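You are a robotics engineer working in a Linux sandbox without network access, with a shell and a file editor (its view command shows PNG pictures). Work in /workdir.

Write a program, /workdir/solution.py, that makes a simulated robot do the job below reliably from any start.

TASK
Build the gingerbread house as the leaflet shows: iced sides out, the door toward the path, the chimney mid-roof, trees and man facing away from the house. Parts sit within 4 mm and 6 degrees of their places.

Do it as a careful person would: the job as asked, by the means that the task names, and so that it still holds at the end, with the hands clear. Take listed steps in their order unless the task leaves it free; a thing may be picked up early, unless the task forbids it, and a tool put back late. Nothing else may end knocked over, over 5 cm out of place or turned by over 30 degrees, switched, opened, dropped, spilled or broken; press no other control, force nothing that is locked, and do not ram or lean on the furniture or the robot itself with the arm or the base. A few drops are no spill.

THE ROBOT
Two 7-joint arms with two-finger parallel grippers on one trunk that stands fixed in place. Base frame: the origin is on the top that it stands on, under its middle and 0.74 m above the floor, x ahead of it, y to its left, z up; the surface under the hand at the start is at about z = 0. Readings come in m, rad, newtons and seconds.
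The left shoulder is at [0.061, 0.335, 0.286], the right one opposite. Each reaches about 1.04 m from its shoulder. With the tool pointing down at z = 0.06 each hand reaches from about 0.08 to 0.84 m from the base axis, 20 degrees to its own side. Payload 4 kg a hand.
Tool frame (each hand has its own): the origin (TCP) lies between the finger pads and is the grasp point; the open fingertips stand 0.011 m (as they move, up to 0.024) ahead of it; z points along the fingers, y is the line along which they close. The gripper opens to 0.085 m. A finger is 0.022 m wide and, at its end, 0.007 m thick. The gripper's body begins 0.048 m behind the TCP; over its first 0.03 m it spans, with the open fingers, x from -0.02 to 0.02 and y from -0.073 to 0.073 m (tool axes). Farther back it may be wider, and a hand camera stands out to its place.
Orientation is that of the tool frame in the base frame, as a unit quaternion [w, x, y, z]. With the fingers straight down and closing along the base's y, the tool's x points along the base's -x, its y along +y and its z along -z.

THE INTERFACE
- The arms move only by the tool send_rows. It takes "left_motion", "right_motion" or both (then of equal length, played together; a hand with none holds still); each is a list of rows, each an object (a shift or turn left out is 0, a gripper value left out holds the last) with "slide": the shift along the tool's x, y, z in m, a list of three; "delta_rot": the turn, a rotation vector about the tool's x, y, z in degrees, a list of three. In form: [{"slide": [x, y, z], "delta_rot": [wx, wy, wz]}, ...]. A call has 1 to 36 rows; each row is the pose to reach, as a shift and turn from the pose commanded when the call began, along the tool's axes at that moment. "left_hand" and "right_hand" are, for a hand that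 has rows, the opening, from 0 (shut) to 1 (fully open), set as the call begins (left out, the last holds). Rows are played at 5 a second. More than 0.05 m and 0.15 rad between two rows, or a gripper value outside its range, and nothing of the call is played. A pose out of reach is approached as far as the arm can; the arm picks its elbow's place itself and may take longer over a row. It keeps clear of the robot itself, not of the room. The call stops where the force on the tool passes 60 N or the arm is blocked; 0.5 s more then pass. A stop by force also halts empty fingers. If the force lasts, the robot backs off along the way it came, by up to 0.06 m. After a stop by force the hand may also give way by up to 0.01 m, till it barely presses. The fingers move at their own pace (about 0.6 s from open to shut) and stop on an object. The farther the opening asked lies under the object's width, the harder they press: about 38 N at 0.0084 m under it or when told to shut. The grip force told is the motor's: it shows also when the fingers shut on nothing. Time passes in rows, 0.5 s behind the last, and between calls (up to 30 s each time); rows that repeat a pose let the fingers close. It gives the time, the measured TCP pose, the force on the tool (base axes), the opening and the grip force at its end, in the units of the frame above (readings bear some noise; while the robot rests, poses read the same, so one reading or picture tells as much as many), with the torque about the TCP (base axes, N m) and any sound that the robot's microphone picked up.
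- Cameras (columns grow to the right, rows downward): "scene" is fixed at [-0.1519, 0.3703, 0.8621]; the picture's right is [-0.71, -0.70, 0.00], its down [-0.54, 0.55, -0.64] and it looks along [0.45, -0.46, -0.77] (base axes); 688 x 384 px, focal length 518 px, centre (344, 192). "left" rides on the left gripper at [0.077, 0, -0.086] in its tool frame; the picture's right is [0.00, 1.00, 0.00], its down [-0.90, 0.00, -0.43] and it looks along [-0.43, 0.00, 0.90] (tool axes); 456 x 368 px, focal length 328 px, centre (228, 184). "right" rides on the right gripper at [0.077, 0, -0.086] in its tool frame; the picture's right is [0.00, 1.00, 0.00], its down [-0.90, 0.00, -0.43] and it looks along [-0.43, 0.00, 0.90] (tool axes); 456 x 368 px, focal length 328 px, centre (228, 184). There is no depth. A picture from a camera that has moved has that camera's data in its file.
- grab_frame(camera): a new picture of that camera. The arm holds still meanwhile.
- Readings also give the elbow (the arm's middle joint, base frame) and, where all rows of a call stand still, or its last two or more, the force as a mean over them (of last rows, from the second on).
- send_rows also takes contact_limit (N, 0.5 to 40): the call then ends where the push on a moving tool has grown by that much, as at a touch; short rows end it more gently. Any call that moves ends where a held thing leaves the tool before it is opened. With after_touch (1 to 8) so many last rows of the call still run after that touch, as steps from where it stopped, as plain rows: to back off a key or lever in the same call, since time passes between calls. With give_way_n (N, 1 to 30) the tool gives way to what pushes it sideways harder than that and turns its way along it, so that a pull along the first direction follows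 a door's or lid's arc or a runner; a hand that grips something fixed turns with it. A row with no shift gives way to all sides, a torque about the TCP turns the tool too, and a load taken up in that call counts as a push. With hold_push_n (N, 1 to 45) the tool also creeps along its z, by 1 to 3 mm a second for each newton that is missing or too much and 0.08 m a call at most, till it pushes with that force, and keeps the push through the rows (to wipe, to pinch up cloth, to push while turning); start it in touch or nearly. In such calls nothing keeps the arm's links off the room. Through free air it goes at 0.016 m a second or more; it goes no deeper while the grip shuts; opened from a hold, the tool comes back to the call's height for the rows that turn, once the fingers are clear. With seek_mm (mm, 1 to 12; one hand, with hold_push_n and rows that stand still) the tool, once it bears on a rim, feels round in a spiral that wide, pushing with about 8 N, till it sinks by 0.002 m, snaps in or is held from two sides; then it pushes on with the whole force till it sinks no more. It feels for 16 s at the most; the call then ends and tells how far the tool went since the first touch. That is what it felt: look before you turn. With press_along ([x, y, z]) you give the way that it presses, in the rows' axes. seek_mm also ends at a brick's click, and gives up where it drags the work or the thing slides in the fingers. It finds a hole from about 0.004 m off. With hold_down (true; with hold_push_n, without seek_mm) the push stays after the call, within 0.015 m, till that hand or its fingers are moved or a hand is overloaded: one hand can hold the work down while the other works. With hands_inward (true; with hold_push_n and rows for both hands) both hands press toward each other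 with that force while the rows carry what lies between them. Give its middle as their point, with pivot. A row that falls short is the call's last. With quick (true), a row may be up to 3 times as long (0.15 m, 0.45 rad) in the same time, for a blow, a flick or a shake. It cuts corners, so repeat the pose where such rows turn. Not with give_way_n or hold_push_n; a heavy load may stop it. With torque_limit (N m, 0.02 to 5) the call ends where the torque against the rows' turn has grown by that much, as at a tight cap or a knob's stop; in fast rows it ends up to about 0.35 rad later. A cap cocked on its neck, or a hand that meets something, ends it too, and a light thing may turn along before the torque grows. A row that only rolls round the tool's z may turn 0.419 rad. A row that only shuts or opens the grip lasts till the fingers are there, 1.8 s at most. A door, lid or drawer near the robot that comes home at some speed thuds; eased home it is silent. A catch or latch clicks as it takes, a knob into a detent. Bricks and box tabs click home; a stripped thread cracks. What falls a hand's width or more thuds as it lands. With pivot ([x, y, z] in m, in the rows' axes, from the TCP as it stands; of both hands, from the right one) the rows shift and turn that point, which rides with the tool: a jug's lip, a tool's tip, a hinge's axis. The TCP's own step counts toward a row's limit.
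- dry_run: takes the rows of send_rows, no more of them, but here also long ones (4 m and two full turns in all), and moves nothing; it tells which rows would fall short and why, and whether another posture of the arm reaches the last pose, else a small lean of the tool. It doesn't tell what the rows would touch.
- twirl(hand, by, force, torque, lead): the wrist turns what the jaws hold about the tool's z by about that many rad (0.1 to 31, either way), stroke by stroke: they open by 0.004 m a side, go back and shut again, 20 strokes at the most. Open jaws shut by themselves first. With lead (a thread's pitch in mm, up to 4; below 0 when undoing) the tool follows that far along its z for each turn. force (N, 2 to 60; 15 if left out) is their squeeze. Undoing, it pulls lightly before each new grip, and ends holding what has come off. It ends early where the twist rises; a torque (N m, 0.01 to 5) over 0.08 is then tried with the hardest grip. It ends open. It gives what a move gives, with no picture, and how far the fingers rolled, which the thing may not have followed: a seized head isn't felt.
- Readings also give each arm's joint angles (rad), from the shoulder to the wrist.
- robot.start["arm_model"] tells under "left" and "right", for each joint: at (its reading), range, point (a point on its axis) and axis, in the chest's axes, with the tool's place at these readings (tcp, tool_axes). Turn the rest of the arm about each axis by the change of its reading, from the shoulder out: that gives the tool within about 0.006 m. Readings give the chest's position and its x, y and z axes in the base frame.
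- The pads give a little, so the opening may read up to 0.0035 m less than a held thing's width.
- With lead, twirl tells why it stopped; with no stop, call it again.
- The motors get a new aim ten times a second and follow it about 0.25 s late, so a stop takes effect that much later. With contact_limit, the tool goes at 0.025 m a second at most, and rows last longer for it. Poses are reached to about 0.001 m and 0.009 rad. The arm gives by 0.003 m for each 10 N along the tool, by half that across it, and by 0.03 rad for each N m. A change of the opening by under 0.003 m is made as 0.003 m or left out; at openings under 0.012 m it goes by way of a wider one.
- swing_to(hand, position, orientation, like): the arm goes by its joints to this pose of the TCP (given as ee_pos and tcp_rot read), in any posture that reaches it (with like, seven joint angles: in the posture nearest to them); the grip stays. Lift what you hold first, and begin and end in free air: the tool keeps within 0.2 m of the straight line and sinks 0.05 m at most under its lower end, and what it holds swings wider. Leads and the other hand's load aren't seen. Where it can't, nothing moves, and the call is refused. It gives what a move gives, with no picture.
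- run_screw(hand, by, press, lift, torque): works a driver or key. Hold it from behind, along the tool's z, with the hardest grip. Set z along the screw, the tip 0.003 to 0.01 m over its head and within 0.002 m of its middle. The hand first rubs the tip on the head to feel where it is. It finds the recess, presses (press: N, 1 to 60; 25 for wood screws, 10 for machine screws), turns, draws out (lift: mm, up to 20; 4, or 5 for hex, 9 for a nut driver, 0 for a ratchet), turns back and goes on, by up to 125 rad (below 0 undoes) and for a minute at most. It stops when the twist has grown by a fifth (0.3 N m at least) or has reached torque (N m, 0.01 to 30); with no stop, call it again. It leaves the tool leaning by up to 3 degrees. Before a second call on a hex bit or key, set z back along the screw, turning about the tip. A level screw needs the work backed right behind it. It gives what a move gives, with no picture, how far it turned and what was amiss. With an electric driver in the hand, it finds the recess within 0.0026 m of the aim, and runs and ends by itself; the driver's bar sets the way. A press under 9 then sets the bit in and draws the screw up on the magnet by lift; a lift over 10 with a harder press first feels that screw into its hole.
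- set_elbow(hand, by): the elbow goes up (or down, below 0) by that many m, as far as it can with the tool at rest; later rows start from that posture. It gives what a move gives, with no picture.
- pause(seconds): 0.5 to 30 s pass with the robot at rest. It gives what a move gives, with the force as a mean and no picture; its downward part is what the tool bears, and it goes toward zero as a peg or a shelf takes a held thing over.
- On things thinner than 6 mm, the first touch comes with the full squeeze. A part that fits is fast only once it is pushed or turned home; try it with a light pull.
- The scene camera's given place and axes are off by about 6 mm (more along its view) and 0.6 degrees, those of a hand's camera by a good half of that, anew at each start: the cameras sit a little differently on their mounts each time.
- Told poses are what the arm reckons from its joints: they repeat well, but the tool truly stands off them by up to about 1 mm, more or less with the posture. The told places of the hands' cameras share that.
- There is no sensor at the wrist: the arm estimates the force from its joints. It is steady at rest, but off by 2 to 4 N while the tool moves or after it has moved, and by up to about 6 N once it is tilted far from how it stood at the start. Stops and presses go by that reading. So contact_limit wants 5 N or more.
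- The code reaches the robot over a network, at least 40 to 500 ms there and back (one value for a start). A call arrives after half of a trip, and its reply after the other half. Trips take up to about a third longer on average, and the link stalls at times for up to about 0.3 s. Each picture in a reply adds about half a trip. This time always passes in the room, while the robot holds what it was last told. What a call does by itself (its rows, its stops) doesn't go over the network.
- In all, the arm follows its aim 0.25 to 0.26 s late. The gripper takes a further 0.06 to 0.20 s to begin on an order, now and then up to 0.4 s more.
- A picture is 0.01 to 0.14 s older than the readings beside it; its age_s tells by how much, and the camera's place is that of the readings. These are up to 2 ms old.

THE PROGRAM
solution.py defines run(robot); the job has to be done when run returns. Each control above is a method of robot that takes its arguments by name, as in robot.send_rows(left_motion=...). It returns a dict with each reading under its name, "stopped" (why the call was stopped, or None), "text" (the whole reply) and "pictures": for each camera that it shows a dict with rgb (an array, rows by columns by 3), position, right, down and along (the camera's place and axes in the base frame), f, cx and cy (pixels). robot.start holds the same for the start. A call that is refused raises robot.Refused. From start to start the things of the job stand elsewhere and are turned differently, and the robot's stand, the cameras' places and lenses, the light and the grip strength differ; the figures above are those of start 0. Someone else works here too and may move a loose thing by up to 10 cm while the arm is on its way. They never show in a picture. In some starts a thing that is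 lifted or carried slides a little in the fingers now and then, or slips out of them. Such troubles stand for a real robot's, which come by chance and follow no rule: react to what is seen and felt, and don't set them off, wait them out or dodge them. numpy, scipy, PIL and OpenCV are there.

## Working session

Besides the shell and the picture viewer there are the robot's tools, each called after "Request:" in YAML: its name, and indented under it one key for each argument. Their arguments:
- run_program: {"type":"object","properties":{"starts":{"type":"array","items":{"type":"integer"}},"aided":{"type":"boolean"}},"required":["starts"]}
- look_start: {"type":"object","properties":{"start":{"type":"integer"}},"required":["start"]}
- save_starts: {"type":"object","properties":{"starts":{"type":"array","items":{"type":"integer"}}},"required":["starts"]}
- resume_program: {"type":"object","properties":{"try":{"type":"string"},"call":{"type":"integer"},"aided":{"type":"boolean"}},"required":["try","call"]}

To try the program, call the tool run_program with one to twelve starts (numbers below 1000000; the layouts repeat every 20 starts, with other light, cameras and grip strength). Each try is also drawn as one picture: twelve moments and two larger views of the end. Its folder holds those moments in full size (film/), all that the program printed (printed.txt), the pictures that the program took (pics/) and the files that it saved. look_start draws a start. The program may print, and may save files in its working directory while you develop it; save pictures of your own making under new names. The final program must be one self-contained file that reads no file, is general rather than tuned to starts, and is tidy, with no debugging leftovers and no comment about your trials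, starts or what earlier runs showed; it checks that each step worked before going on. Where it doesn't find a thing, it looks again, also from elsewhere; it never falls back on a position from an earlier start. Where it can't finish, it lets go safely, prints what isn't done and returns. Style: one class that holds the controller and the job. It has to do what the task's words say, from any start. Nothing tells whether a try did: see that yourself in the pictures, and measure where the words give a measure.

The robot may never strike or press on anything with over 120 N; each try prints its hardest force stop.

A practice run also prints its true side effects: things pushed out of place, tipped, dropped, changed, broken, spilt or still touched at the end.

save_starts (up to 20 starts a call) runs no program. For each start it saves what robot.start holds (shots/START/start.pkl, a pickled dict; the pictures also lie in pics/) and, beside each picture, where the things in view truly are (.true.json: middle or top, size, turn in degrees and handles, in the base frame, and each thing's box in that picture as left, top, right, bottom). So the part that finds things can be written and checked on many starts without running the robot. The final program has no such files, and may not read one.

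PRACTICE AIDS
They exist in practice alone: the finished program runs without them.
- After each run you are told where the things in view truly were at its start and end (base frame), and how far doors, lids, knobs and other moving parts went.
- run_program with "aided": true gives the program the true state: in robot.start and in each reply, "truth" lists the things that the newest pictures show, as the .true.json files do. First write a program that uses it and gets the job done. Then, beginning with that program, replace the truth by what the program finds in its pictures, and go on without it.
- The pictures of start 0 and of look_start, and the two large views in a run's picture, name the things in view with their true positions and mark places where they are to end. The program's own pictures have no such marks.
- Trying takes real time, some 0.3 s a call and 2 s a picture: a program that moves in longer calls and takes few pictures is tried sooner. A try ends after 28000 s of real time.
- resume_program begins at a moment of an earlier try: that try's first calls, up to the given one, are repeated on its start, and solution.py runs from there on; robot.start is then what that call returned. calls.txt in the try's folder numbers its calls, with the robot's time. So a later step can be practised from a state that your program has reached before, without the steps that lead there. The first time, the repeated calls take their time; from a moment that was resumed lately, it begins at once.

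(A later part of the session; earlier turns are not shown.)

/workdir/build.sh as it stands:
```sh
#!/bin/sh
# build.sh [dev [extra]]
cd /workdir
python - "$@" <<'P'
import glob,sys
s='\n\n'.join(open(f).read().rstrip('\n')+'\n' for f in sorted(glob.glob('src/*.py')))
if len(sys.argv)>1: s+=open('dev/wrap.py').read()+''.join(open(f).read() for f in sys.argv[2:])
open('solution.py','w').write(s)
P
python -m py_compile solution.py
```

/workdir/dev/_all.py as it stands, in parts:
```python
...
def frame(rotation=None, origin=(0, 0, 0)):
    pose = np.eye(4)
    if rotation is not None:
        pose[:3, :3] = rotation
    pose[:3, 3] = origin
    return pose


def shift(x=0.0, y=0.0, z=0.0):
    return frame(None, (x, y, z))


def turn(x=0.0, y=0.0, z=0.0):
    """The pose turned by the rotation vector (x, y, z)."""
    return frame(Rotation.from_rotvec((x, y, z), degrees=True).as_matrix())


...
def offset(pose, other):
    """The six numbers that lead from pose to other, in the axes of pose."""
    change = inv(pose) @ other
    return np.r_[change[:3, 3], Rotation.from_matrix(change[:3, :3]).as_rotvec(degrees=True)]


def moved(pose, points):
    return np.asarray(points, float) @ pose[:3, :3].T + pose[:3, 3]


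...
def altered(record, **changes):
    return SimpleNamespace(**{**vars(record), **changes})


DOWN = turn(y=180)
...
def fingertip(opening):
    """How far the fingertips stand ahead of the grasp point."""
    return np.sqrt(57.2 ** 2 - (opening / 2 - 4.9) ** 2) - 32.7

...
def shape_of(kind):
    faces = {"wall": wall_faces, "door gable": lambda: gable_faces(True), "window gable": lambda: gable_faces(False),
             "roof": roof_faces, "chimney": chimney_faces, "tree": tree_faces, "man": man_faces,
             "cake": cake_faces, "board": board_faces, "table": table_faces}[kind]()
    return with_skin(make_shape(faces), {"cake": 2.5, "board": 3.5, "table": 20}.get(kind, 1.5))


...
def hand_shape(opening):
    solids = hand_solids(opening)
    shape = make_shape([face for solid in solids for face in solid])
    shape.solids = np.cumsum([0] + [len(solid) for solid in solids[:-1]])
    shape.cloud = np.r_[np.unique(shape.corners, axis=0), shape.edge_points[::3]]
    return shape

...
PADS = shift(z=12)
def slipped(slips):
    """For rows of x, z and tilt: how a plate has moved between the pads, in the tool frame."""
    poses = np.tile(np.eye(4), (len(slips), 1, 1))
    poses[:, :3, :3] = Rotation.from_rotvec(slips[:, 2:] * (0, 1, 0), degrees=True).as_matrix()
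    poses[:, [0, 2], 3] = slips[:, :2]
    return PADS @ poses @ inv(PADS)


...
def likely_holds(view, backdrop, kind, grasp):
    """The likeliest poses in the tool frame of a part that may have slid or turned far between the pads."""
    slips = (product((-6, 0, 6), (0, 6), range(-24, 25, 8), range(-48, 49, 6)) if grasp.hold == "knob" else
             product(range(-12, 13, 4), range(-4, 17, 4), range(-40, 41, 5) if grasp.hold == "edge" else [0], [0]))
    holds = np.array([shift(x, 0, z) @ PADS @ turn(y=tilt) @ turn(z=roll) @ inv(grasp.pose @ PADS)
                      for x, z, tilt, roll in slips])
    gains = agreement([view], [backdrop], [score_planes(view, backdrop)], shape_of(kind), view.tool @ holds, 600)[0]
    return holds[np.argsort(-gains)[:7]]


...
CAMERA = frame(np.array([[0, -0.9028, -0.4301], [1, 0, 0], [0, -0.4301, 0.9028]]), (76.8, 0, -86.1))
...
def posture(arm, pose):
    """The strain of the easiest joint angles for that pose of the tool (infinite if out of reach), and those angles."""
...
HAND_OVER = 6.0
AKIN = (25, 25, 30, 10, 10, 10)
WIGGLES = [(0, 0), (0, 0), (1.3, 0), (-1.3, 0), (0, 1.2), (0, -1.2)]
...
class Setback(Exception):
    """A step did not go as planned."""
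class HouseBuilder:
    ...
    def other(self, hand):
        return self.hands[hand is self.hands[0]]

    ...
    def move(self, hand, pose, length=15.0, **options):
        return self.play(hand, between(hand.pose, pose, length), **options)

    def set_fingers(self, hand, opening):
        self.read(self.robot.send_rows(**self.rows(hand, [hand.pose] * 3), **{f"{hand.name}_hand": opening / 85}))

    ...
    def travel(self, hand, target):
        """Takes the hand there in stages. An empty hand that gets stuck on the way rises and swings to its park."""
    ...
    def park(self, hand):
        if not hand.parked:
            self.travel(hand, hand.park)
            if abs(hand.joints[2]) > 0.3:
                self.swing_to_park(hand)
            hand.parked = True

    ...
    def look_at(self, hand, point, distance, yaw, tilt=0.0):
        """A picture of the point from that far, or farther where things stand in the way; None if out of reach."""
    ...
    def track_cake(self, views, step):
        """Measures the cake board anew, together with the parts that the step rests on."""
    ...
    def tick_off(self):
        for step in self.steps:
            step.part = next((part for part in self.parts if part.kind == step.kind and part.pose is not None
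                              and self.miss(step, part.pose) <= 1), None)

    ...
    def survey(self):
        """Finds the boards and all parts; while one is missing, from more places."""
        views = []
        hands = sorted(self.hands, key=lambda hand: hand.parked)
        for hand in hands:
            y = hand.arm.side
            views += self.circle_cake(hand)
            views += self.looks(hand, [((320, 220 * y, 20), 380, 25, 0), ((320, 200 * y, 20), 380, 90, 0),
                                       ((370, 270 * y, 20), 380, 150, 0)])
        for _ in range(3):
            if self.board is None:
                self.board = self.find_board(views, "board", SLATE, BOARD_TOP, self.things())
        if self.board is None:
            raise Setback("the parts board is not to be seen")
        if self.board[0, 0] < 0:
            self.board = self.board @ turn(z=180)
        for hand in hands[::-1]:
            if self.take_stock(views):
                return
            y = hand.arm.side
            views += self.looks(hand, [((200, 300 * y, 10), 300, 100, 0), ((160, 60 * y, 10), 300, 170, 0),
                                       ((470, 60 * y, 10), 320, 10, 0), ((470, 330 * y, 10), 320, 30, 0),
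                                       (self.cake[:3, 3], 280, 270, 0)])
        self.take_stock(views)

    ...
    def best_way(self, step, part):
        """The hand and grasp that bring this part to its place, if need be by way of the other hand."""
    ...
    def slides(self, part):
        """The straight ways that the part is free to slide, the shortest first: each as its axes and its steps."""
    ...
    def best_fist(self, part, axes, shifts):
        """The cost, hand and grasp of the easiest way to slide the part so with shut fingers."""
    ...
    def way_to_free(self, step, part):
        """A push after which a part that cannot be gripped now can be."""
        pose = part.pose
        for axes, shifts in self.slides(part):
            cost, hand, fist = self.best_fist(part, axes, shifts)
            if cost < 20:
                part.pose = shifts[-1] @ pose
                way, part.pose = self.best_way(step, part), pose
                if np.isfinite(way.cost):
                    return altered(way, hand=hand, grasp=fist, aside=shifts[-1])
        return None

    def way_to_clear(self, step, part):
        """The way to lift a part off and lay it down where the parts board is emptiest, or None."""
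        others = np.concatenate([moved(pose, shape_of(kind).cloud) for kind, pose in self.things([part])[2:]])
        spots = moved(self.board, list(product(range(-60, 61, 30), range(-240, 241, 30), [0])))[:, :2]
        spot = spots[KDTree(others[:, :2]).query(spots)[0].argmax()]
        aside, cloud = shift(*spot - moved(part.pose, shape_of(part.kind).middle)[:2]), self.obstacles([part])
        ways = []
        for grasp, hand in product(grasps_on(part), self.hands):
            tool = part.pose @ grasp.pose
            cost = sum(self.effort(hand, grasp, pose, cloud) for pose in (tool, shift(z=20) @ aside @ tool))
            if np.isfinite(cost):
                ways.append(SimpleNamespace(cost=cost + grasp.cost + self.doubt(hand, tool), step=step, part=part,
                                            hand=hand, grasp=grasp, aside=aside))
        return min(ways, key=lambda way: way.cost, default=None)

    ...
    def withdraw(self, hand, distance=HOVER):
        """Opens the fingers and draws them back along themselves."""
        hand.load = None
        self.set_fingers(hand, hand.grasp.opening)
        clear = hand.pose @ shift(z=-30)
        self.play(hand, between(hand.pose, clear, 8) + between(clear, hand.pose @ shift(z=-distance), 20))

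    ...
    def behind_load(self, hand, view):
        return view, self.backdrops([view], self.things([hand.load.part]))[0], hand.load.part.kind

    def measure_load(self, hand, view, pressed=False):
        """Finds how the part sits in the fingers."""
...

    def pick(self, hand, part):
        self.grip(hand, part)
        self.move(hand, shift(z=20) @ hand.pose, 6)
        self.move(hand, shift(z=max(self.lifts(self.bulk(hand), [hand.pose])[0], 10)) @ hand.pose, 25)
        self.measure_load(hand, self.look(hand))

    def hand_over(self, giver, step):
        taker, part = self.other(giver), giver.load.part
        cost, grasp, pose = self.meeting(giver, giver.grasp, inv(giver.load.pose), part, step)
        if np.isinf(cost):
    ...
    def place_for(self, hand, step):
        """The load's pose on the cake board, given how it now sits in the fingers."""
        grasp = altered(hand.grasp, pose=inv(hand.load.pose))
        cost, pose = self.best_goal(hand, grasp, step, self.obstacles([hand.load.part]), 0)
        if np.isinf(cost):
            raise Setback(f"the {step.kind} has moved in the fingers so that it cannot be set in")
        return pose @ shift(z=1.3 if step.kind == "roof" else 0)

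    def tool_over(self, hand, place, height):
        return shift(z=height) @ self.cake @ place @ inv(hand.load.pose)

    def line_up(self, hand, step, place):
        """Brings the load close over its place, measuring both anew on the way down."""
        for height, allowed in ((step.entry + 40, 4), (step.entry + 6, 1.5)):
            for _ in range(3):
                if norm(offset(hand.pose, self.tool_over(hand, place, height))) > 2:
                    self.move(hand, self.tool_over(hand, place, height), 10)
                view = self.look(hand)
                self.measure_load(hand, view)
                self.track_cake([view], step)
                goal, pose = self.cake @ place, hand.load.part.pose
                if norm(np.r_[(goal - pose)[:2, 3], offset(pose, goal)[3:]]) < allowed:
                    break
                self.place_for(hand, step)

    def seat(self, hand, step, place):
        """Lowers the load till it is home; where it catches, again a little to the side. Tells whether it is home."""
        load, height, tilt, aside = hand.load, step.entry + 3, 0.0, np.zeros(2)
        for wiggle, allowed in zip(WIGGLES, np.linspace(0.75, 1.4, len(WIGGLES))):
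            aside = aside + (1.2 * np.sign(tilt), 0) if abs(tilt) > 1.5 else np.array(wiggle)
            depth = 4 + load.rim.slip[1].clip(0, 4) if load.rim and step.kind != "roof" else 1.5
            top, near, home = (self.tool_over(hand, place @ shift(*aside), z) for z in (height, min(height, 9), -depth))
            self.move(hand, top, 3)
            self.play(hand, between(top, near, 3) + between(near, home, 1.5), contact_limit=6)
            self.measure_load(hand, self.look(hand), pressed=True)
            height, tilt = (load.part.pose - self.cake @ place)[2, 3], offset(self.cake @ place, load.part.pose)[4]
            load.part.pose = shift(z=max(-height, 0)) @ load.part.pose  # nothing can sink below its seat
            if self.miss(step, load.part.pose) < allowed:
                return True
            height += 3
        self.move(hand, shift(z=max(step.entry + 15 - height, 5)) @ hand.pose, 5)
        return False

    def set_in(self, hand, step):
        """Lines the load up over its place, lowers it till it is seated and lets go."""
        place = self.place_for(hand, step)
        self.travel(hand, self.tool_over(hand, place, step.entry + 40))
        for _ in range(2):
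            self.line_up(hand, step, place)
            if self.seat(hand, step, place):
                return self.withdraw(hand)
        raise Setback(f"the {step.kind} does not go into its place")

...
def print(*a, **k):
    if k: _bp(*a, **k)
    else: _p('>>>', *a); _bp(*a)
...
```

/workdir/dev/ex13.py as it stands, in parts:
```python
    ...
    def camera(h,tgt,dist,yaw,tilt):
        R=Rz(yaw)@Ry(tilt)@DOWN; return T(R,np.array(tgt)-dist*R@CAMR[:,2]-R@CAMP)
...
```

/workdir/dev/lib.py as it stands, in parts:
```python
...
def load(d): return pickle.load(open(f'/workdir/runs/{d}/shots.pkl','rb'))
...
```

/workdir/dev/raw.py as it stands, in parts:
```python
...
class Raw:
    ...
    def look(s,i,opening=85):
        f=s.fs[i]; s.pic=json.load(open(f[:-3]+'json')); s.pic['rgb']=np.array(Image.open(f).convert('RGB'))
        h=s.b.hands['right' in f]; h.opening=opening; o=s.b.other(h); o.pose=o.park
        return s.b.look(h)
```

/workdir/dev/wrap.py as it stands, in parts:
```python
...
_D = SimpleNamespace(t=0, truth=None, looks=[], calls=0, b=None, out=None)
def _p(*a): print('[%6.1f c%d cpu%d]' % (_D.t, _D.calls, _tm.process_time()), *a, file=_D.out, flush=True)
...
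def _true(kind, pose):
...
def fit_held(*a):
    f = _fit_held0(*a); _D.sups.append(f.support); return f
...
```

```bash
cd /workdir && sed -n 1,59p src/e_arms.py; cat src/a_geometry.py | sed -n 1,90p; cat dev/ex21.py dev/ex18.py dev/ed.py
```

```text
# ---------------------------------------------------------------- arms and grasps

CAMERA = frame(np.array([[0, -0.9028, -0.4301], [1, 0, 0], [0, -0.4301, 0.9028]]), (76.8, 0, -86.1))
WRIST = 310.0


def true_rotation(columns):
    return Rotation.from_matrix(np.transpose(columns)).as_matrix()


def arm_of(start, name):
    model = start["arm_model"][name]
    chest = frame(true_rotation(start["chest axes"]), 1000 * np.array(start["chest position"]))
    axes = np.array(model["axis"]) @ chest[:3, :3].T
    return SimpleNamespace(at=np.array(model["at"]), limits=np.array(model["range"]), side=1 if name == "left" else -1,
                           points=moved(chest, 1000 * np.array(model["point"])),
                           axes=axes / norm(axes, axis=1)[:, None],
                           tool=chest @ frame(true_rotation(model["tool_axes"]), 1000 * np.array(model["tcp"])))


def forward(arm, joints):
    """For rows of joint angles: the tool's poses, and each joint's point and axis."""
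    poses, points, axes = np.tile(np.eye(4), (len(joints), 1, 1)), [], []
    for point, axis, angles in zip(arm.points, arm.axes, (joints - arm.at).T):
        points.append(poses[:, :3, :3] @ point + poses[:, :3, 3])
        axes.append(poses[:, :3, :3] @ axis)
        step = np.tile(np.eye(4), (len(joints), 1, 1))
        step[:, :3, :3] = Rotation.from_rotvec(np.outer(angles, axis)).as_matrix()
        step[:, :3, 3] = point - step[:, :3, :3] @ point
        poses = poses @ step
    return poses @ arm.tool, np.stack(points, axis=1), np.stack(axes, axis=1)


def unmirrored(joints):
    """Of the two sets of joint angles that put the elbow in the same place, the one whose third is smaller."""
    if abs(joints[2]) < np.pi / 2:
        return joints
    return np.r_[joints[0] % (2 * np.pi) - np.pi, -joints[1], joints[2] % (2 * np.pi) - np.pi, joints[3:]]


def posture(arm, pose):
    """The strain of the easiest joint angles for that pose of the tool (infinite if out of reach), and those angles."""
    wrist = pose[:3, 3] - WRIST * pose[:3, 2] - arm.points[1]
    joints = np.array([(-arm.side * np.arctan2(wrist[1], wrist[0]), 0.5, swivel, 1.7, 0, 1, 0)
                       for swivel in np.linspace(-1.05, 1.05, 7)])
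    tools, _, axes = forward(arm, joints)
    now, wanted = tools[:, :3, 0], pose[:3, 0]
    joints[:, 6] = np.arctan2((np.cross(now, wanted) * axes[:, 6]).sum(axis=1), now @ wanted)
    free = [0, 1, 3, 4, 5, 6]
    for _ in range(30):
        tools, points, axes = forward(arm, joints)
        twist = Rotation.from_matrix(pose[:3, :3] @ tools[:, :3, :3].transpose(0, 2, 1)).as_rotvec()
        error = np.c_[pose[:3, 3] - tools[:, :3, 3], 300 * twist]
        if np.abs(error).max() < 0.2:
            break
        slopes = np.concatenate([np.cross(axes, tools[:, None, :3, 3] - points), 300 * axes], axis=2)[:, free]
        damped = slopes.transpose(0, 2, 1) @ slopes + 100 * np.eye(6)
        step = (slopes @ np.linalg.solve(damped, error[..., None]))[..., 0]
        joints[:, free] += step * np.minimum(1, 0.5 / (np.abs(step).max(axis=1, keepdims=True) + 1e-9))
"""Builds the gingerbread house of the leaflet with two arms and their hand cameras.

The parts are found by fitting their shapes to pictures, taken with a light grip, measured
again in the hand and set into their slots under a force limit. Lengths are in mm, angles in
degrees, and a pose is a 4 x 4 matrix. A part's frame has its origin in the middle of its
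lower edge, x along that edge, z up and the iced side toward -y. The cake board's frame lies
in the middle of its top, with the path toward -y.
"""
from contextlib import suppress
from functools import lru_cache, partial
from itertools import permutations, product, takewhile
from types import SimpleNamespace

import cv2
import numpy as np
from numpy.linalg import inv, norm
from scipy.ndimage import gaussian_filter, maximum_filter, uniform_filter
from scipy.spatial import KDTree
from scipy.spatial.transform import Rotation

# ---------------------------------------------------------------- poses


def frame(rotation=None, origin=(0, 0, 0)):
    pose = np.eye(4)
    if rotation is not None:
        pose[:3, :3] = rotation
    pose[:3, 3] = origin
    return pose


def shift(x=0.0, y=0.0, z=0.0):
    return frame(None, (x, y, z))


def turn(x=0.0, y=0.0, z=0.0):
    """The pose turned by the rotation vector (x, y, z)."""
    return frame(Rotation.from_rotvec((x, y, z), degrees=True).as_matrix())


def nudge(step):
    """The pose of six numbers: a shift and a rotation vector."""
    return shift(*step[:3]) @ turn(*step[3:])


def offset(pose, other):
    """The six numbers that lead from pose to other, in the axes of pose."""
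    change = inv(pose) @ other
    return np.r_[change[:3, 3], Rotation.from_matrix(change[:3, :3]).as_rotvec(degrees=True)]


def moved(pose, points):
    return np.asarray(points, float) @ pose[:3, :3].T + pose[:3, 3]


def between(pose, other, length, angle=6.0):
    """Poses along the straight way to other, at most length and angle apart."""
    step = offset(pose, other)
    count = int(max(norm(step[:3]) / length, norm(step[3:]) / angle)) + 1
    return [pose @ nudge(step * (i + 1) / count) for i in range(count)]


def paced(path, length, angle):
    """Poses along the path after its first, at most length and angle apart."""
    steps = np.array([offset(pose, other) for pose, other in zip(path, path[1:])])
    sizes = np.maximum(norm(steps[:, :3], axis=1) / length, norm(steps[:, 3:], axis=1) / angle) + 1e-6
    marks = np.r_[0, sizes.cumsum()]
    places = np.interp(np.linspace(0, marks[-1], int(marks[-1]) + 2)[1:-1], marks, np.arange(len(path)))
    return [path[int(place)] @ nudge(steps[int(place)] * (place % 1)) for place in places] + [path[-1]]


def heading(pose):
    return np.degrees(np.arctan2(pose[1, 0], pose[0, 0]))


def levelled(pose, height):
    return shift(*pose[:2, 3], height) @ turn(z=heading(pose))


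def unit(vector):
    return vector / norm(vector)


def altered(record, **changes):
    return SimpleNamespace(**{**vars(record), **changes})


DOWN = turn(y=180)
SIDES = [turn(), turn(x=180), turn(x=90), turn(x=-90), turn(y=90), turn(y=-90)]


SETBACKS = 10
def _prelude(b):
    _D.rng = np.random.default_rng(int(abs(b.hands[0].pose[0, 3]) * 100) + int(b.robot.start['pictures']['scene']['rgb'].sum() % 9973))
    _D.drops = [int(_D.rng.choice([0, 1, 2, 3, 4, 5])), int(_D.rng.choice([5, 6, 6, 6, 7, 8, 9]))]
    _p('DROPS', _D.drops)
_set_in0 = HouseBuilder.set_in
def _set_in(s, hand, step):
    index = next(i for i, x in enumerate(s.steps) if x is step)
    if index not in _D.drops: return _set_in0(s, hand, step)
    _D.drops.remove(index)
    poses = s.route(hand, s.tool_over(hand, s.place_for(hand, step), step.entry + 40))
    n = int(_D.rng.uniform(0, 0.95) * len(poses))
    if n: s.play(hand, poses[:n])
    _p('INDUCED DROP', step.kind, n, len(poses), _six(hand.load.part.pose))
    load, hand.load = hand.load, None
    s.read(s.robot.send_rows(**s.rows(hand, (poses[n:n + 3] + poses[-1:] * 3)[:3]), **{hand.name + '_hand': min(hand.grasp.opening + 8, 85) / 85}))
    hand.load = load
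    raise s.dropped(hand)
HouseBuilder.set_in = _set_in

SETBACKS = 16
def sub(path, old, new, count=1):
    s=open(path).read(); assert old in s,(path,old); open(path,'w').write(s.replace(old,new,count))
def cut(path, start, end, new):
    s=open(path).read(); a=s.index(start); b=s.index(end,a) if end else len(s); open(path,'w').write(s[:a]+new+s[b:])
A,B,C,D,E,F=['/workdir/src/'+n+'.py' for n in 'a_geometry b_shapes c_render d_vision e_arms f_job'.split()]
```

```bash
cd /workdir && cat > t10.py <<'E'
from dev.raw import *
np.set_printoptions(precision=2,suppress=True,linewidth=200)
R=Raw('044_start247'); b=R.b; L,Rt=b.hands
b.cake,b.board,mp,ps,Rt.mount,Rt.tint=pickle.load(open('dev/s247b.pkl','rb'))
for p,P in zip(b.parts,ps): p.pose=P
b.tick_off(); man=b.parts[9]; step=b.steps[9]
for a,s in b.slides(man):
    c,h,f=b.best_fist(man,a,s); print(len(s),c,h and h.name,f and f.hold)
print(L.arm.limits.T)
for hand in b.hands:
  side=hand.arm.side; v=b.other(hand)
  for x,y,z,spin in product((330,400),(0,80),(280,),(0,30,45)):
    A=shift(x,y*side,z)@turn(z=-spin*side)
    H=A@turn(x=-45*side)@DOWN
    M=moved(H,(0,0,40))
    V=shift(*M)@turn(z=(90-spin)*side)@DOWN@frame(CAMERA[:3,:3])@shift(z=-240)@inv(CAMERA)
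    sh,jh=posture(hand.arm,H); sv,jv=posture(v.arm,V)
    print(hand.name,x,y,z,spin,'%.2f %.2f'%(sh,sv),jh,jv,'gap %.0f'%KDTree(moved(H,hand_shape(6).edge_points)).query(moved(V,hand_shape(85).edge_points))[0].min())
E
./py t10.py
```

```text
4 1.2518508433403293 right back
7 1.2518508433403293 right back
10 1.2518508433403293 right back
[[-3.05 -2.2  -3.05  0.03 -3.05 -2.04 -3.05]
 [ 3.05  2.2   3.05  2.53  3.05  2.04  3.05]]
left 330 0 280 0 0.21 0.00 [ 0.7   0.12  0.35  2.16 -1.1   0.89 -2.76] [ 0.79  0.17  0.    1.43  0.    1.54 -2.36] gap 52
left 330 0 280 30 0.07 0.38 [ 0.35  0.36  0.    1.83 -0.82  1.26 -2.58] [ 1.7   0.19  1.05  1.49 -0.17  1.55 -2.75] gap 52
left 330 0 280 45 0.05 0.47 [ 0.39  0.47  0.    1.65 -0.72  1.44 -2.49] [ 0.11  0.27 -1.05  1.44  0.23  1.56  2.78] gap 52
left 330 80 280 0 0.11 0.00 [ 0.11  0.08  0.    2.21 -0.97  1.02 -2.65] [ 0.92  0.32  0.    1.23  0.    1.59 -2.49] gap 52
left 330 80 280 30 0.05 0.38 [ 0.15  0.32  0.    1.89 -0.74  1.35 -2.45] [ 1.64  0.4   1.05  1.29 -0.34  1.64 -2.75] gap 52
left 330 80 280 45 0.04 0.15 [ 0.22  0.42  0.    1.73 -0.64  1.5  -2.36] [ 0.56  0.37 -0.7   1.24  0.24  1.61  2.71] gap 52
left 400 0 280 0 0.18 0.00 [ 0.6   0.27  0.35  1.98 -1.08  1.   -2.74] [ 0.68  0.3   0.    1.26  0.    1.58 -2.25] gap 52
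left 400 0 280 30 0.06 0.06 [ 0.3   0.49  0.    1.61 -0.79  1.35 -2.61] [ 0.99  0.26  0.35  1.33 -0.09  1.57 -2.74] gap 52
left 400 0 280 45 0.05 0.60 [ 0.34  0.61  0.    1.4  -0.69  1.55 -2.53] [ 1.47  0.34  1.05  1.35 -0.3   1.61 -2.82] gap 52
left 400 80 280 0 0.09 0.00 [ 0.09  0.23  0.    2.02 -0.94  1.06 -2.67] [ 0.81  0.44  0.    1.05  0.    1.65 -2.38] gap 52
left 400 80 280 30 0.05 0.16 [ 0.13  0.46  0.    1.67 -0.72  1.43 -2.49] [ 1.26  0.44  0.7   1.13 -0.28  1.66 -2.73] gap 52
left 400 80 280 45 0.04 0.37 [ 0.19  0.56  0.    1.48 -0.62  1.6  -2.4 ] [ 0.51  0.48 -0.7   1.09  0.3   1.66  2.81] gap 52
right 330 0 280 0 0.22 0.00 [ 0.7   0.12  0.35  2.16 -1.1   0.89 -2.76] [ 0.79  0.17  0.    1.43  0.    1.54 -2.36] gap 52
right 330 0 280 30 0.07 0.38 [ 0.35  0.36  0.    1.83 -0.82  1.26 -2.58] [ 1.7   0.19  1.05  1.49 -0.17  1.55 -2.75] gap 52
right 330 0 280 45 0.05 0.47 [ 0.39  0.47  0.    1.64 -0.72  1.44 -2.49] [ 0.11  0.27 -1.05  1.44  0.23  1.56  2.79] gap 52
right 330 80 280 0 0.11 0.00 [ 0.11  0.08  0.    2.21 -0.97  1.02 -2.65] [ 0.92  0.32  0.    1.23  0.    1.59 -2.49] gap 52
right 330 80 280 30 0.05 0.38 [ 0.16  0.32  0.    1.89 -0.74  1.35 -2.45] [ 1.64  0.4   1.05  1.29 -0.34  1.64 -2.75] gap 52
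right 330 80 280 45 0.04 0.15 [ 0.22  0.42  0.    1.73 -0.64  1.5  -2.36] [ 0.56  0.37 -0.7   1.24  0.24  1.61  2.71] gap 52
right 400 0 280 0 0.18 0.00 [ 0.6   0.27  0.35  1.98 -1.08  1.01 -2.74] [ 0.68  0.3   0.    1.26  0.    1.58 -2.25] gap 52
right 400 0 280 30 0.06 0.06 [ 0.3   0.49  0.    1.6  -0.79  1.35 -2.61] [ 0.98  0.26  0.35  1.33 -0.09  1.57 -2.74] gap 52
right 400 0 280 45 0.05 0.60 [ 0.34  0.61  0.    1.4  -0.69  1.55 -2.53] [ 1.47  0.34  1.05  1.35 -0.3   1.61 -2.82] gap 52
right 400 80 280 0 0.09 0.00 [ 0.09  0.23  0.    2.02 -0.94  1.06 -2.67] [ 0.8   0.44  0.    1.05  0.    1.65 -2.38] gap 52
right 400 80 280 30 0.05 0.16 [ 0.13  0.46  0.    1.67 -0.72  1.43 -2.49] [ 1.26  0.44  0.7   1.13 -0.28  1.66 -2.73] gap 52
right 400 80 280 45 0.04 0.37 [ 0.19  0.56  0.    1.48 -0.62  1.6  -2.4 ] [ 0.51  0.48 -0.7   1.09  0.3   1.66  2.81] gap 52
```

```bash
cd /workdir && rm -rf src_bak_043 && cp -r src src_bak_043 && cat > e19.py <<'E'
from dev.ed import *
sub(D,'''             product(range(-12, 13, 4), range(-4, 17, 4), range(-40, 41, 5) if grasp.hold == "edge" else [0], [0]))''',
'''             product(range(-12, 13, 4), range(-4, 37 if grasp.hold == "face" else 17, 4),
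                     [0] if grasp.hold == "body" else range(-40, 41, 5), [0]))''')
sub(F,'''    def pick(self, hand, part):
''','''    def slid_far(self, hand):
        """Whether a plate has moved so far in the fingers that its rim no longer tells how it sits."""
        return hand.load.rim is not None and norm(hand.load.rim.slip / FAR_SLIP) > 1

    def show_load(self, hand):
        """Measures a plate from its face with the other hand's camera. Slips then count from there."""
        viewer, load, side = self.other(hand), hand.load, hand.arm.side
        self.travel(hand, shift(380, 80 * side, 280) @ turn(x=-45 * side) @ turn(z=180) @ DOWN)
        self.set_fingers(viewer, 85)
        view = self.look_at(viewer, moved(load.part.pose, shape_of(load.part.kind).middle), 240, 90 * side)
        self.park(viewer)
        if view:
            seen = self.behind_load(hand, altered(view, tool=hand.pose))
            found = fit_held(*seen, [load.pose, *likely_holds(*seen, hand.grasp)], (4, 1, 4, 1, 6, 1), (0, 1e-4))
            if found.support > 0.6:
                load.rim.slip = offset(PADS, inv(hand.pose) @ found.pose @ inv(load.first) @ PADS)[::2]
        slip = slipped(load.rim.slip[None])[0]
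        load.pose = load.first = slip @ load.first
        load.rim.hold, load.rim.slip = slip @ load.rim.hold, np.zeros(3)

    def pick(self, hand, part):
''')
sub(F,'''        self.measure_load(hand, self.look(hand))

    def hand_over''','''        self.measure_load(hand, self.look(hand))
        if self.slid_far(hand):
            self.show_load(hand)

    def hand_over''')
sub(F,'''AKIN = (25''','''FAR_SLIP = (10, 10, 12)
AKIN = (25''')
sub(F,'''"""Brings the load close over its place, measuring both anew on the way down."""''','''"""Brings the load close over its place, measuring both on the way down. Tells whether it stayed put."""''')
sub(F,'''                self.measure_load(hand, view)
                self.track_cake([view], step)
''','''                self.measure_load(hand, view)
                if self.slid_far(hand):
                    return False
                self.track_cake([view], step)
''')
sub(F,'''                self.place_for(hand, step)

    def seat''','''                self.place_for(hand, step)
        return True

    def seat''')
sub(F,'''            height += 3
''','''            height += 3
            if self.slid_far(hand):
                break
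''')
cut(F,'''        place = self.place_for(hand, step)
        self.travel(hand, self.tool_over''','''        raise Setback(f"the {step.kind} does not go into''','''        for _ in range(3):
            place = self.place_for(hand, step)
            self.travel(hand, self.tool_over(hand, place, step.entry + 40))
            if self.line_up(hand, step, place) and self.seat(hand, step, place):
                return self.withdraw(hand)
            if hand.load.rim:
                self.show_load(hand)
''')
cut(F,'''        """A push after which a part''','''    def way_to_clear''','''        """A push after which a part that cannot be gripped now can be; failing that, the longest there is, or None."""
        pose, push = part.pose, None
        for axes, shifts in self.slides(part):
            cost, hand, fist = self.best_fist(part, axes, shifts)
            if cost < 20:
                part.pose = shifts[-1] @ pose
                push, part.pose = altered(self.best_way(step, part), hand=hand, grasp=fist, aside=shifts[-1]), pose
                if np.isfinite(push.cost):
                    break
        return push

''')
E
./py e19.py && awk 'length>120' src/*.py; cat > dev/ex22.py <<'E'

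SETBACKS = 6
def _prelude(b):
    _D.rng = np.random.default_rng(int(abs(b.hands[0].pose[0, 3]) * 100) + int(b.robot.start['pictures']['scene']['rgb'].sum() % 9973))
_grip0 = HouseBuilder.grip
def _grip(s, hand, part):
    _grip0(s, hand, part)
    if hand.load.rim and not s.other(hand).load:
        load, hand.load = hand.load, None
        s.set_fingers(hand, hand.grasp.opening)
        top = -moved(hand.pose @ load.pose, shape_of(part.kind).cloud)[:, 2].max() + moved(hand.pose, (0, 0, fingertip(6)))[2]
        z = _D.rng.uniform(12, max(13, -top - 12)); tilt = _D.rng.uniform(-15, 15) * (_D.rng.random() < .7)
        down = -hand.pose[2, :3]
        slip = np.array([z * down[0], z * down[2], tilt])
        s.move(hand, hand.pose @ inv(slipped(slip[None])[0]), 4)
        for tighter in (0, .9, 1.8):
            s.set_fingers(hand, hand.grasp.shut - tighter)
            if hand.squeeze > 2: break
            s.set_fingers(hand, hand.grasp.opening)
        hand.load = load
        _p('INDUCED SLIP', part.kind, slip)
HouseBuilder.grip = _grip
E
cat >> dev/wrap.py <<'E'
if hasattr(HouseBuilder, 'show_load'):
    _show0 = HouseBuilder.show_load
    def _show(s, hand):
        _D.sups = []; first = hand.load.first; t = _D.t
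        _show0(s, hand)
        _p('SHOWN L%d' % (len(_D.looks) - 1), hand.load.part.kind, offset(PADS, hand.load.first @ inv(first) @ PADS)[::2], 'sup', *['%.2f' % x for x in _D.sups], 'in %.0f s' % (_D.t - t), _true(hand.load.part.kind, hand.pose @ hand.load.pose))
    HouseBuilder.show_load = _show
E
./py t10.py | head -4; ./build.sh dev dev/ex22.py
```

```text
4 1.2518508433403293 right back
7 1.2518508433403293 right back
10 1.2518508433403293 right back
[[-3.05 -2.2  -3.05  0.03 -3.05 -2.04 -3.05]
```

Request:
run_program:
  starts: [160,165,167,171]
  aided: true

```text
start 160: the program ran to its end; ended at 946 s after 432 calls; force stops 0; side effects: none; picture: runs/045_start160/film.png
truly, at the start (base frame, m): cake board middle [0.309, 0.02, 0.022], turned -91.0 degrees; gingerbread wall middle [0.224, 0.212, 0.044], turned -91.0 degrees; gingerbread wall middle [0.284, 0.21, 0.044], turned -91.0 degrees; gingerbread door gable middle [0.349, 0.214, 0.062], turned -91.0 degrees; gingerbread window gable middle [0.419, 0.212, 0.062], turned -91.0 degrees; gingerbread roof middle [0.309, -0.17, 0.023], turned -91.0 degrees; gingerbread roof middle [0.409, -0.173, 0.023], turned -91.0 degrees; gingerbread tree middle [0.231, -0.124, 0.045], turned -91.0 degrees; gingerbread man middle [0.23, -0.191, 0.042], turned -91.0 degrees; gingerbread tree middle [0.228, -0.258, 0.045], turned -91.0 degrees; leaflet middle [0.598, -0.169, 0.133], turned -88.0 degrees; yellow t-shirt middle [0.624, 0.186, 0.035], its own corners (two of the hem, then the upper outer ends) [[0.648, 0.126, 0.001], [0.601, 0.177, 0.001], [0.635, 0.292, 0.001], [0.663, 0.21, 0.001]], the middle of its top edge [0.645, 0.202, 0.077], 17% lying open; parts board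 middle [0.314, 0.02, 0.011], turned -91.0 degrees
truly, at the end (base frame, m): cake board middle [0.309, 0.02, 0.022], turned -91.0 degrees; gingerbread wall middle [0.341, 0.057, 0.054], turned 178.0 degrees; gingerbread wall middle [0.339, -0.019, 0.054], turned -2.0 degrees; gingerbread door gable middle [0.3, 0.02, 0.072], turned -91.0 degrees; gingerbread window gable middle [0.381, 0.018, 0.072], turned 88.0 degrees; gingerbread roof middle [0.341, 0.055, 0.107], turned 178.0 degrees; gingerbread roof middle [0.339, -0.016, 0.107], turned -2.0 degrees; gingerbread chimney middle [0.341, 0.019, 0.138], turned 88.0 degrees; gingerbread tree middle [0.26, 0.092, 0.055], turned -91.0 degrees; gingerbread man middle [0.227, -0.009, 0.052], turned -91.0 degrees; gingerbread tree middle [0.256, -0.051, 0.055], turned -91.0 degrees
Looking again: the roof slipped out of the left hand.
The gingerbread house is built.

start 165: the program ran to its end; ended at 1132 s after 509 calls; force stops 0; side effects: none; picture: runs/045_start165/film.png
truly, at the start (base frame, m): cake board middle [0.326, 0.006, 0.022], turned -91.0 degrees; gingerbread wall middle [0.24, 0.197, 0.044], turned -91.0 degrees; gingerbread wall middle [0.3, 0.196, 0.044], turned -91.0 degrees; gingerbread door gable middle [0.365, 0.2, 0.062], turned -91.0 degrees; gingerbread window gable middle [0.435, 0.198, 0.062], turned -91.0 degrees; gingerbread roof middle [0.326, -0.185, 0.023], turned -91.0 degrees; gingerbread roof middle [0.426, -0.187, 0.023], turned -91.0 degrees; gingerbread tree middle [0.248, -0.138, 0.045], turned -91.0 degrees; gingerbread man middle [0.247, -0.205, 0.042], turned -91.0 degrees; leaflet middle [0.6, -0.175, 0.133], turned -90.0 degrees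; yellow t-shirt middle [0.624, 0.186, 0.035], its own corners (two of the hem, then the upper outer ends) [[0.648, 0.126, 0.001], [0.601, 0.177, 0.001], [0.635, 0.292, 0.001], [0.663, 0.21, 0.001]], the middle of its top edge [0.645, 0.202, 0.077], 17% lying open; parts board middle [0.331, 0.005, 0.011], turned -91.0 degrees
truly, at the end (base frame, m): cake board middle [0.327, 0.005, 0.022], turned -91.0 degrees; gingerbread wall middle [0.357, 0.043, 0.054], turned 180.0 degrees; gingerbread door gable middle [0.317, 0.004, 0.072], turned -90.0 degrees; gingerbread window gable middle [0.397, 0.005, 0.072], turned 90.0 degrees; gingerbread roof middle [0.357, 0.04, 0.107], turned -180.0 degrees; gingerbread roof middle [0.359, -0.031, 0.107], turned 0.0 degrees; gingerbread tree middle [0.277, 0.078, 0.055], turned -91.0 degrees
Looking again: the tree is not in its place.
Looking again: the tree cannot be handed over.
Looking again: the tree cannot be handed over.
Looking again: the tree cannot be handed over.
Looking again: the right hand did not get where it was sent.
Looking again: the right hand did not get where it was sent.
Not in place: tree, man.

start 167: the program ran to its end; ended at 910 s after 403 calls; force stops 0; side effects: none; picture: runs/045_start167/film.png
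truly, at the start (base frame, m): cake board middle [0.36, 0.042, 0.022], turned -6.0 degrees; gingerbread wall middle [0.228, 0.221, 0.044], turned -90.0 degrees; gingerbread wall middle [0.288, 0.221, 0.044], turned -90.0 degrees; gingerbread door gable middle [0.353, 0.227, 0.062], turned -90.0 degrees; gingerbread window gable middle [0.423, 0.227, 0.062], turned -90.0 degrees; gingerbread roof middle [0.325, -0.158, 0.023], turned -90.0 degrees; gingerbread roof middle [0.434, -0.184, 0.023], turned -92.0 degrees; gingerbread chimney middle [0.452, -0.291, 0.033], turned -177.0 degrees; gingerbread tree middle [0.245, -0.114, 0.045], turned -90.0 degrees; gingerbread man middle [0.246, -0.181, 0.042], turned -90.0 degrees; gingerbread tree middle [0.246, -0.249, 0.045], turned -90.0 degrees; leaflet middle [0.6, -0.175, 0.133], turned -90.0 degrees; yellow t-shirt middle [0.624, 0.186, 0.035], its own corners (two of the hem, then the upper outer ends) [[0.648, 0.126, 0.001], [0.601, 0.177, 0.001], [0.635, 0.292, 0.001], [0.663, 0.21, 0.001]], the middle of its top edge [0.645, 0.202, 0.077], 17% lying open; parts board middle [0.324, 0.032, 0.011], turned -90.0 degrees
truly, at the end (base frame, m): cake board middle [0.36, 0.042, 0.022], turned -6.0 degrees; gingerbread wall middle [0.401, 0.068, 0.054], turned 84.0 degrees; gingerbread door gable middle [0.36, 0.032, 0.072], turned -6.0 degrees; gingerbread window gable middle [0.368, 0.112, 0.072], turned 174.0 degrees; gingerbread roof middle [0.399, 0.068, 0.107], turned 84.0 degrees; gingerbread roof middle [0.329, 0.075, 0.107], turned -96.0 degrees; gingerbread chimney middle [0.364, 0.072, 0.138], turned 174.0 degrees; gingerbread tree middle [0.284, -0.002, 0.055], turned -6.0 degrees; gingerbread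 man middle [0.381, -0.043, 0.052], turned -6.0 degrees
The gingerbread house is built.

start 171: the program ran to its end; ended at 913 s after 429 calls; force stops 0; side effects: none; picture: runs/045_start171/film.png
truly, at the start (base frame, m): cake board middle [0.271, 0.037, 0.022], turned -89.0 degrees; gingerbread wall middle [0.238, 0.227, 0.044], turned -89.0 degrees; gingerbread door gable middle [0.303, 0.233, 0.062], turned -89.0 degrees; gingerbread window gable middle [0.373, 0.234, 0.062], turned -89.0 degrees; gingerbread roof middle [0.278, -0.153, 0.023], turned -89.0 degrees; gingerbread roof middle [0.378, -0.151, 0.023], turned -89.0 degrees; gingerbread chimney middle [0.237, -0.254, 0.033], turned -23.0 degrees; gingerbread tree middle [0.198, -0.109, 0.045], turned -89.0 degrees; gingerbread man middle [0.2, -0.176, 0.042], turned -89.0 degrees; gingerbread tree middle [0.201, -0.244, 0.045], turned -89.0 degrees; leaflet middle [0.55, -0.175, 0.133], turned -90.0 degrees; yellow t-shirt middle [0.574, 0.186, 0.035], its own corners (two of the hem, then the upper outer ends) [[0.598, 0.126, 0.001], [0.551, 0.177, 0.001], [0.585, 0.292, 0.001], [0.613, 0.211, 0.001]], the middle of its top edge [0.595, 0.202, 0.077], 17% lying open; parts board middle [0.276, 0.037, 0.011], turned -89.0 degrees
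truly, at the end (base frame, m): cake board middle [0.271, 0.037, 0.022], turned -89.0 degrees; gingerbread wall middle [0.302, 0.0, 0.054], turned 1.0 degrees; gingerbread wall middle [0.3, 0.075, 0.054], turned -179.0 degrees; gingerbread door gable middle [0.261, 0.037, 0.072], turned -89.0 degrees; gingerbread window gable middle [0.341, 0.039, 0.072], turned 91.0 degrees; gingerbread roof middle [0.301, 0.073, 0.107], turned -179.0 degrees; gingerbread roof middle [0.302, 0.002, 0.107], turned 1.0 degrees; gingerbread chimney middle [0.302, 0.038, 0.138], turned 91.0 degrees; gingerbread tree middle [0.217, 0.108, 0.055], turned -89.0 degrees; gingerbread man middle [0.19, 0.006, 0.052], turned -89.0 degrees; gingerbread tree middle [0.22, -0.035, 0.055], turned -89.0 degrees
The gingerbread house is built.
```

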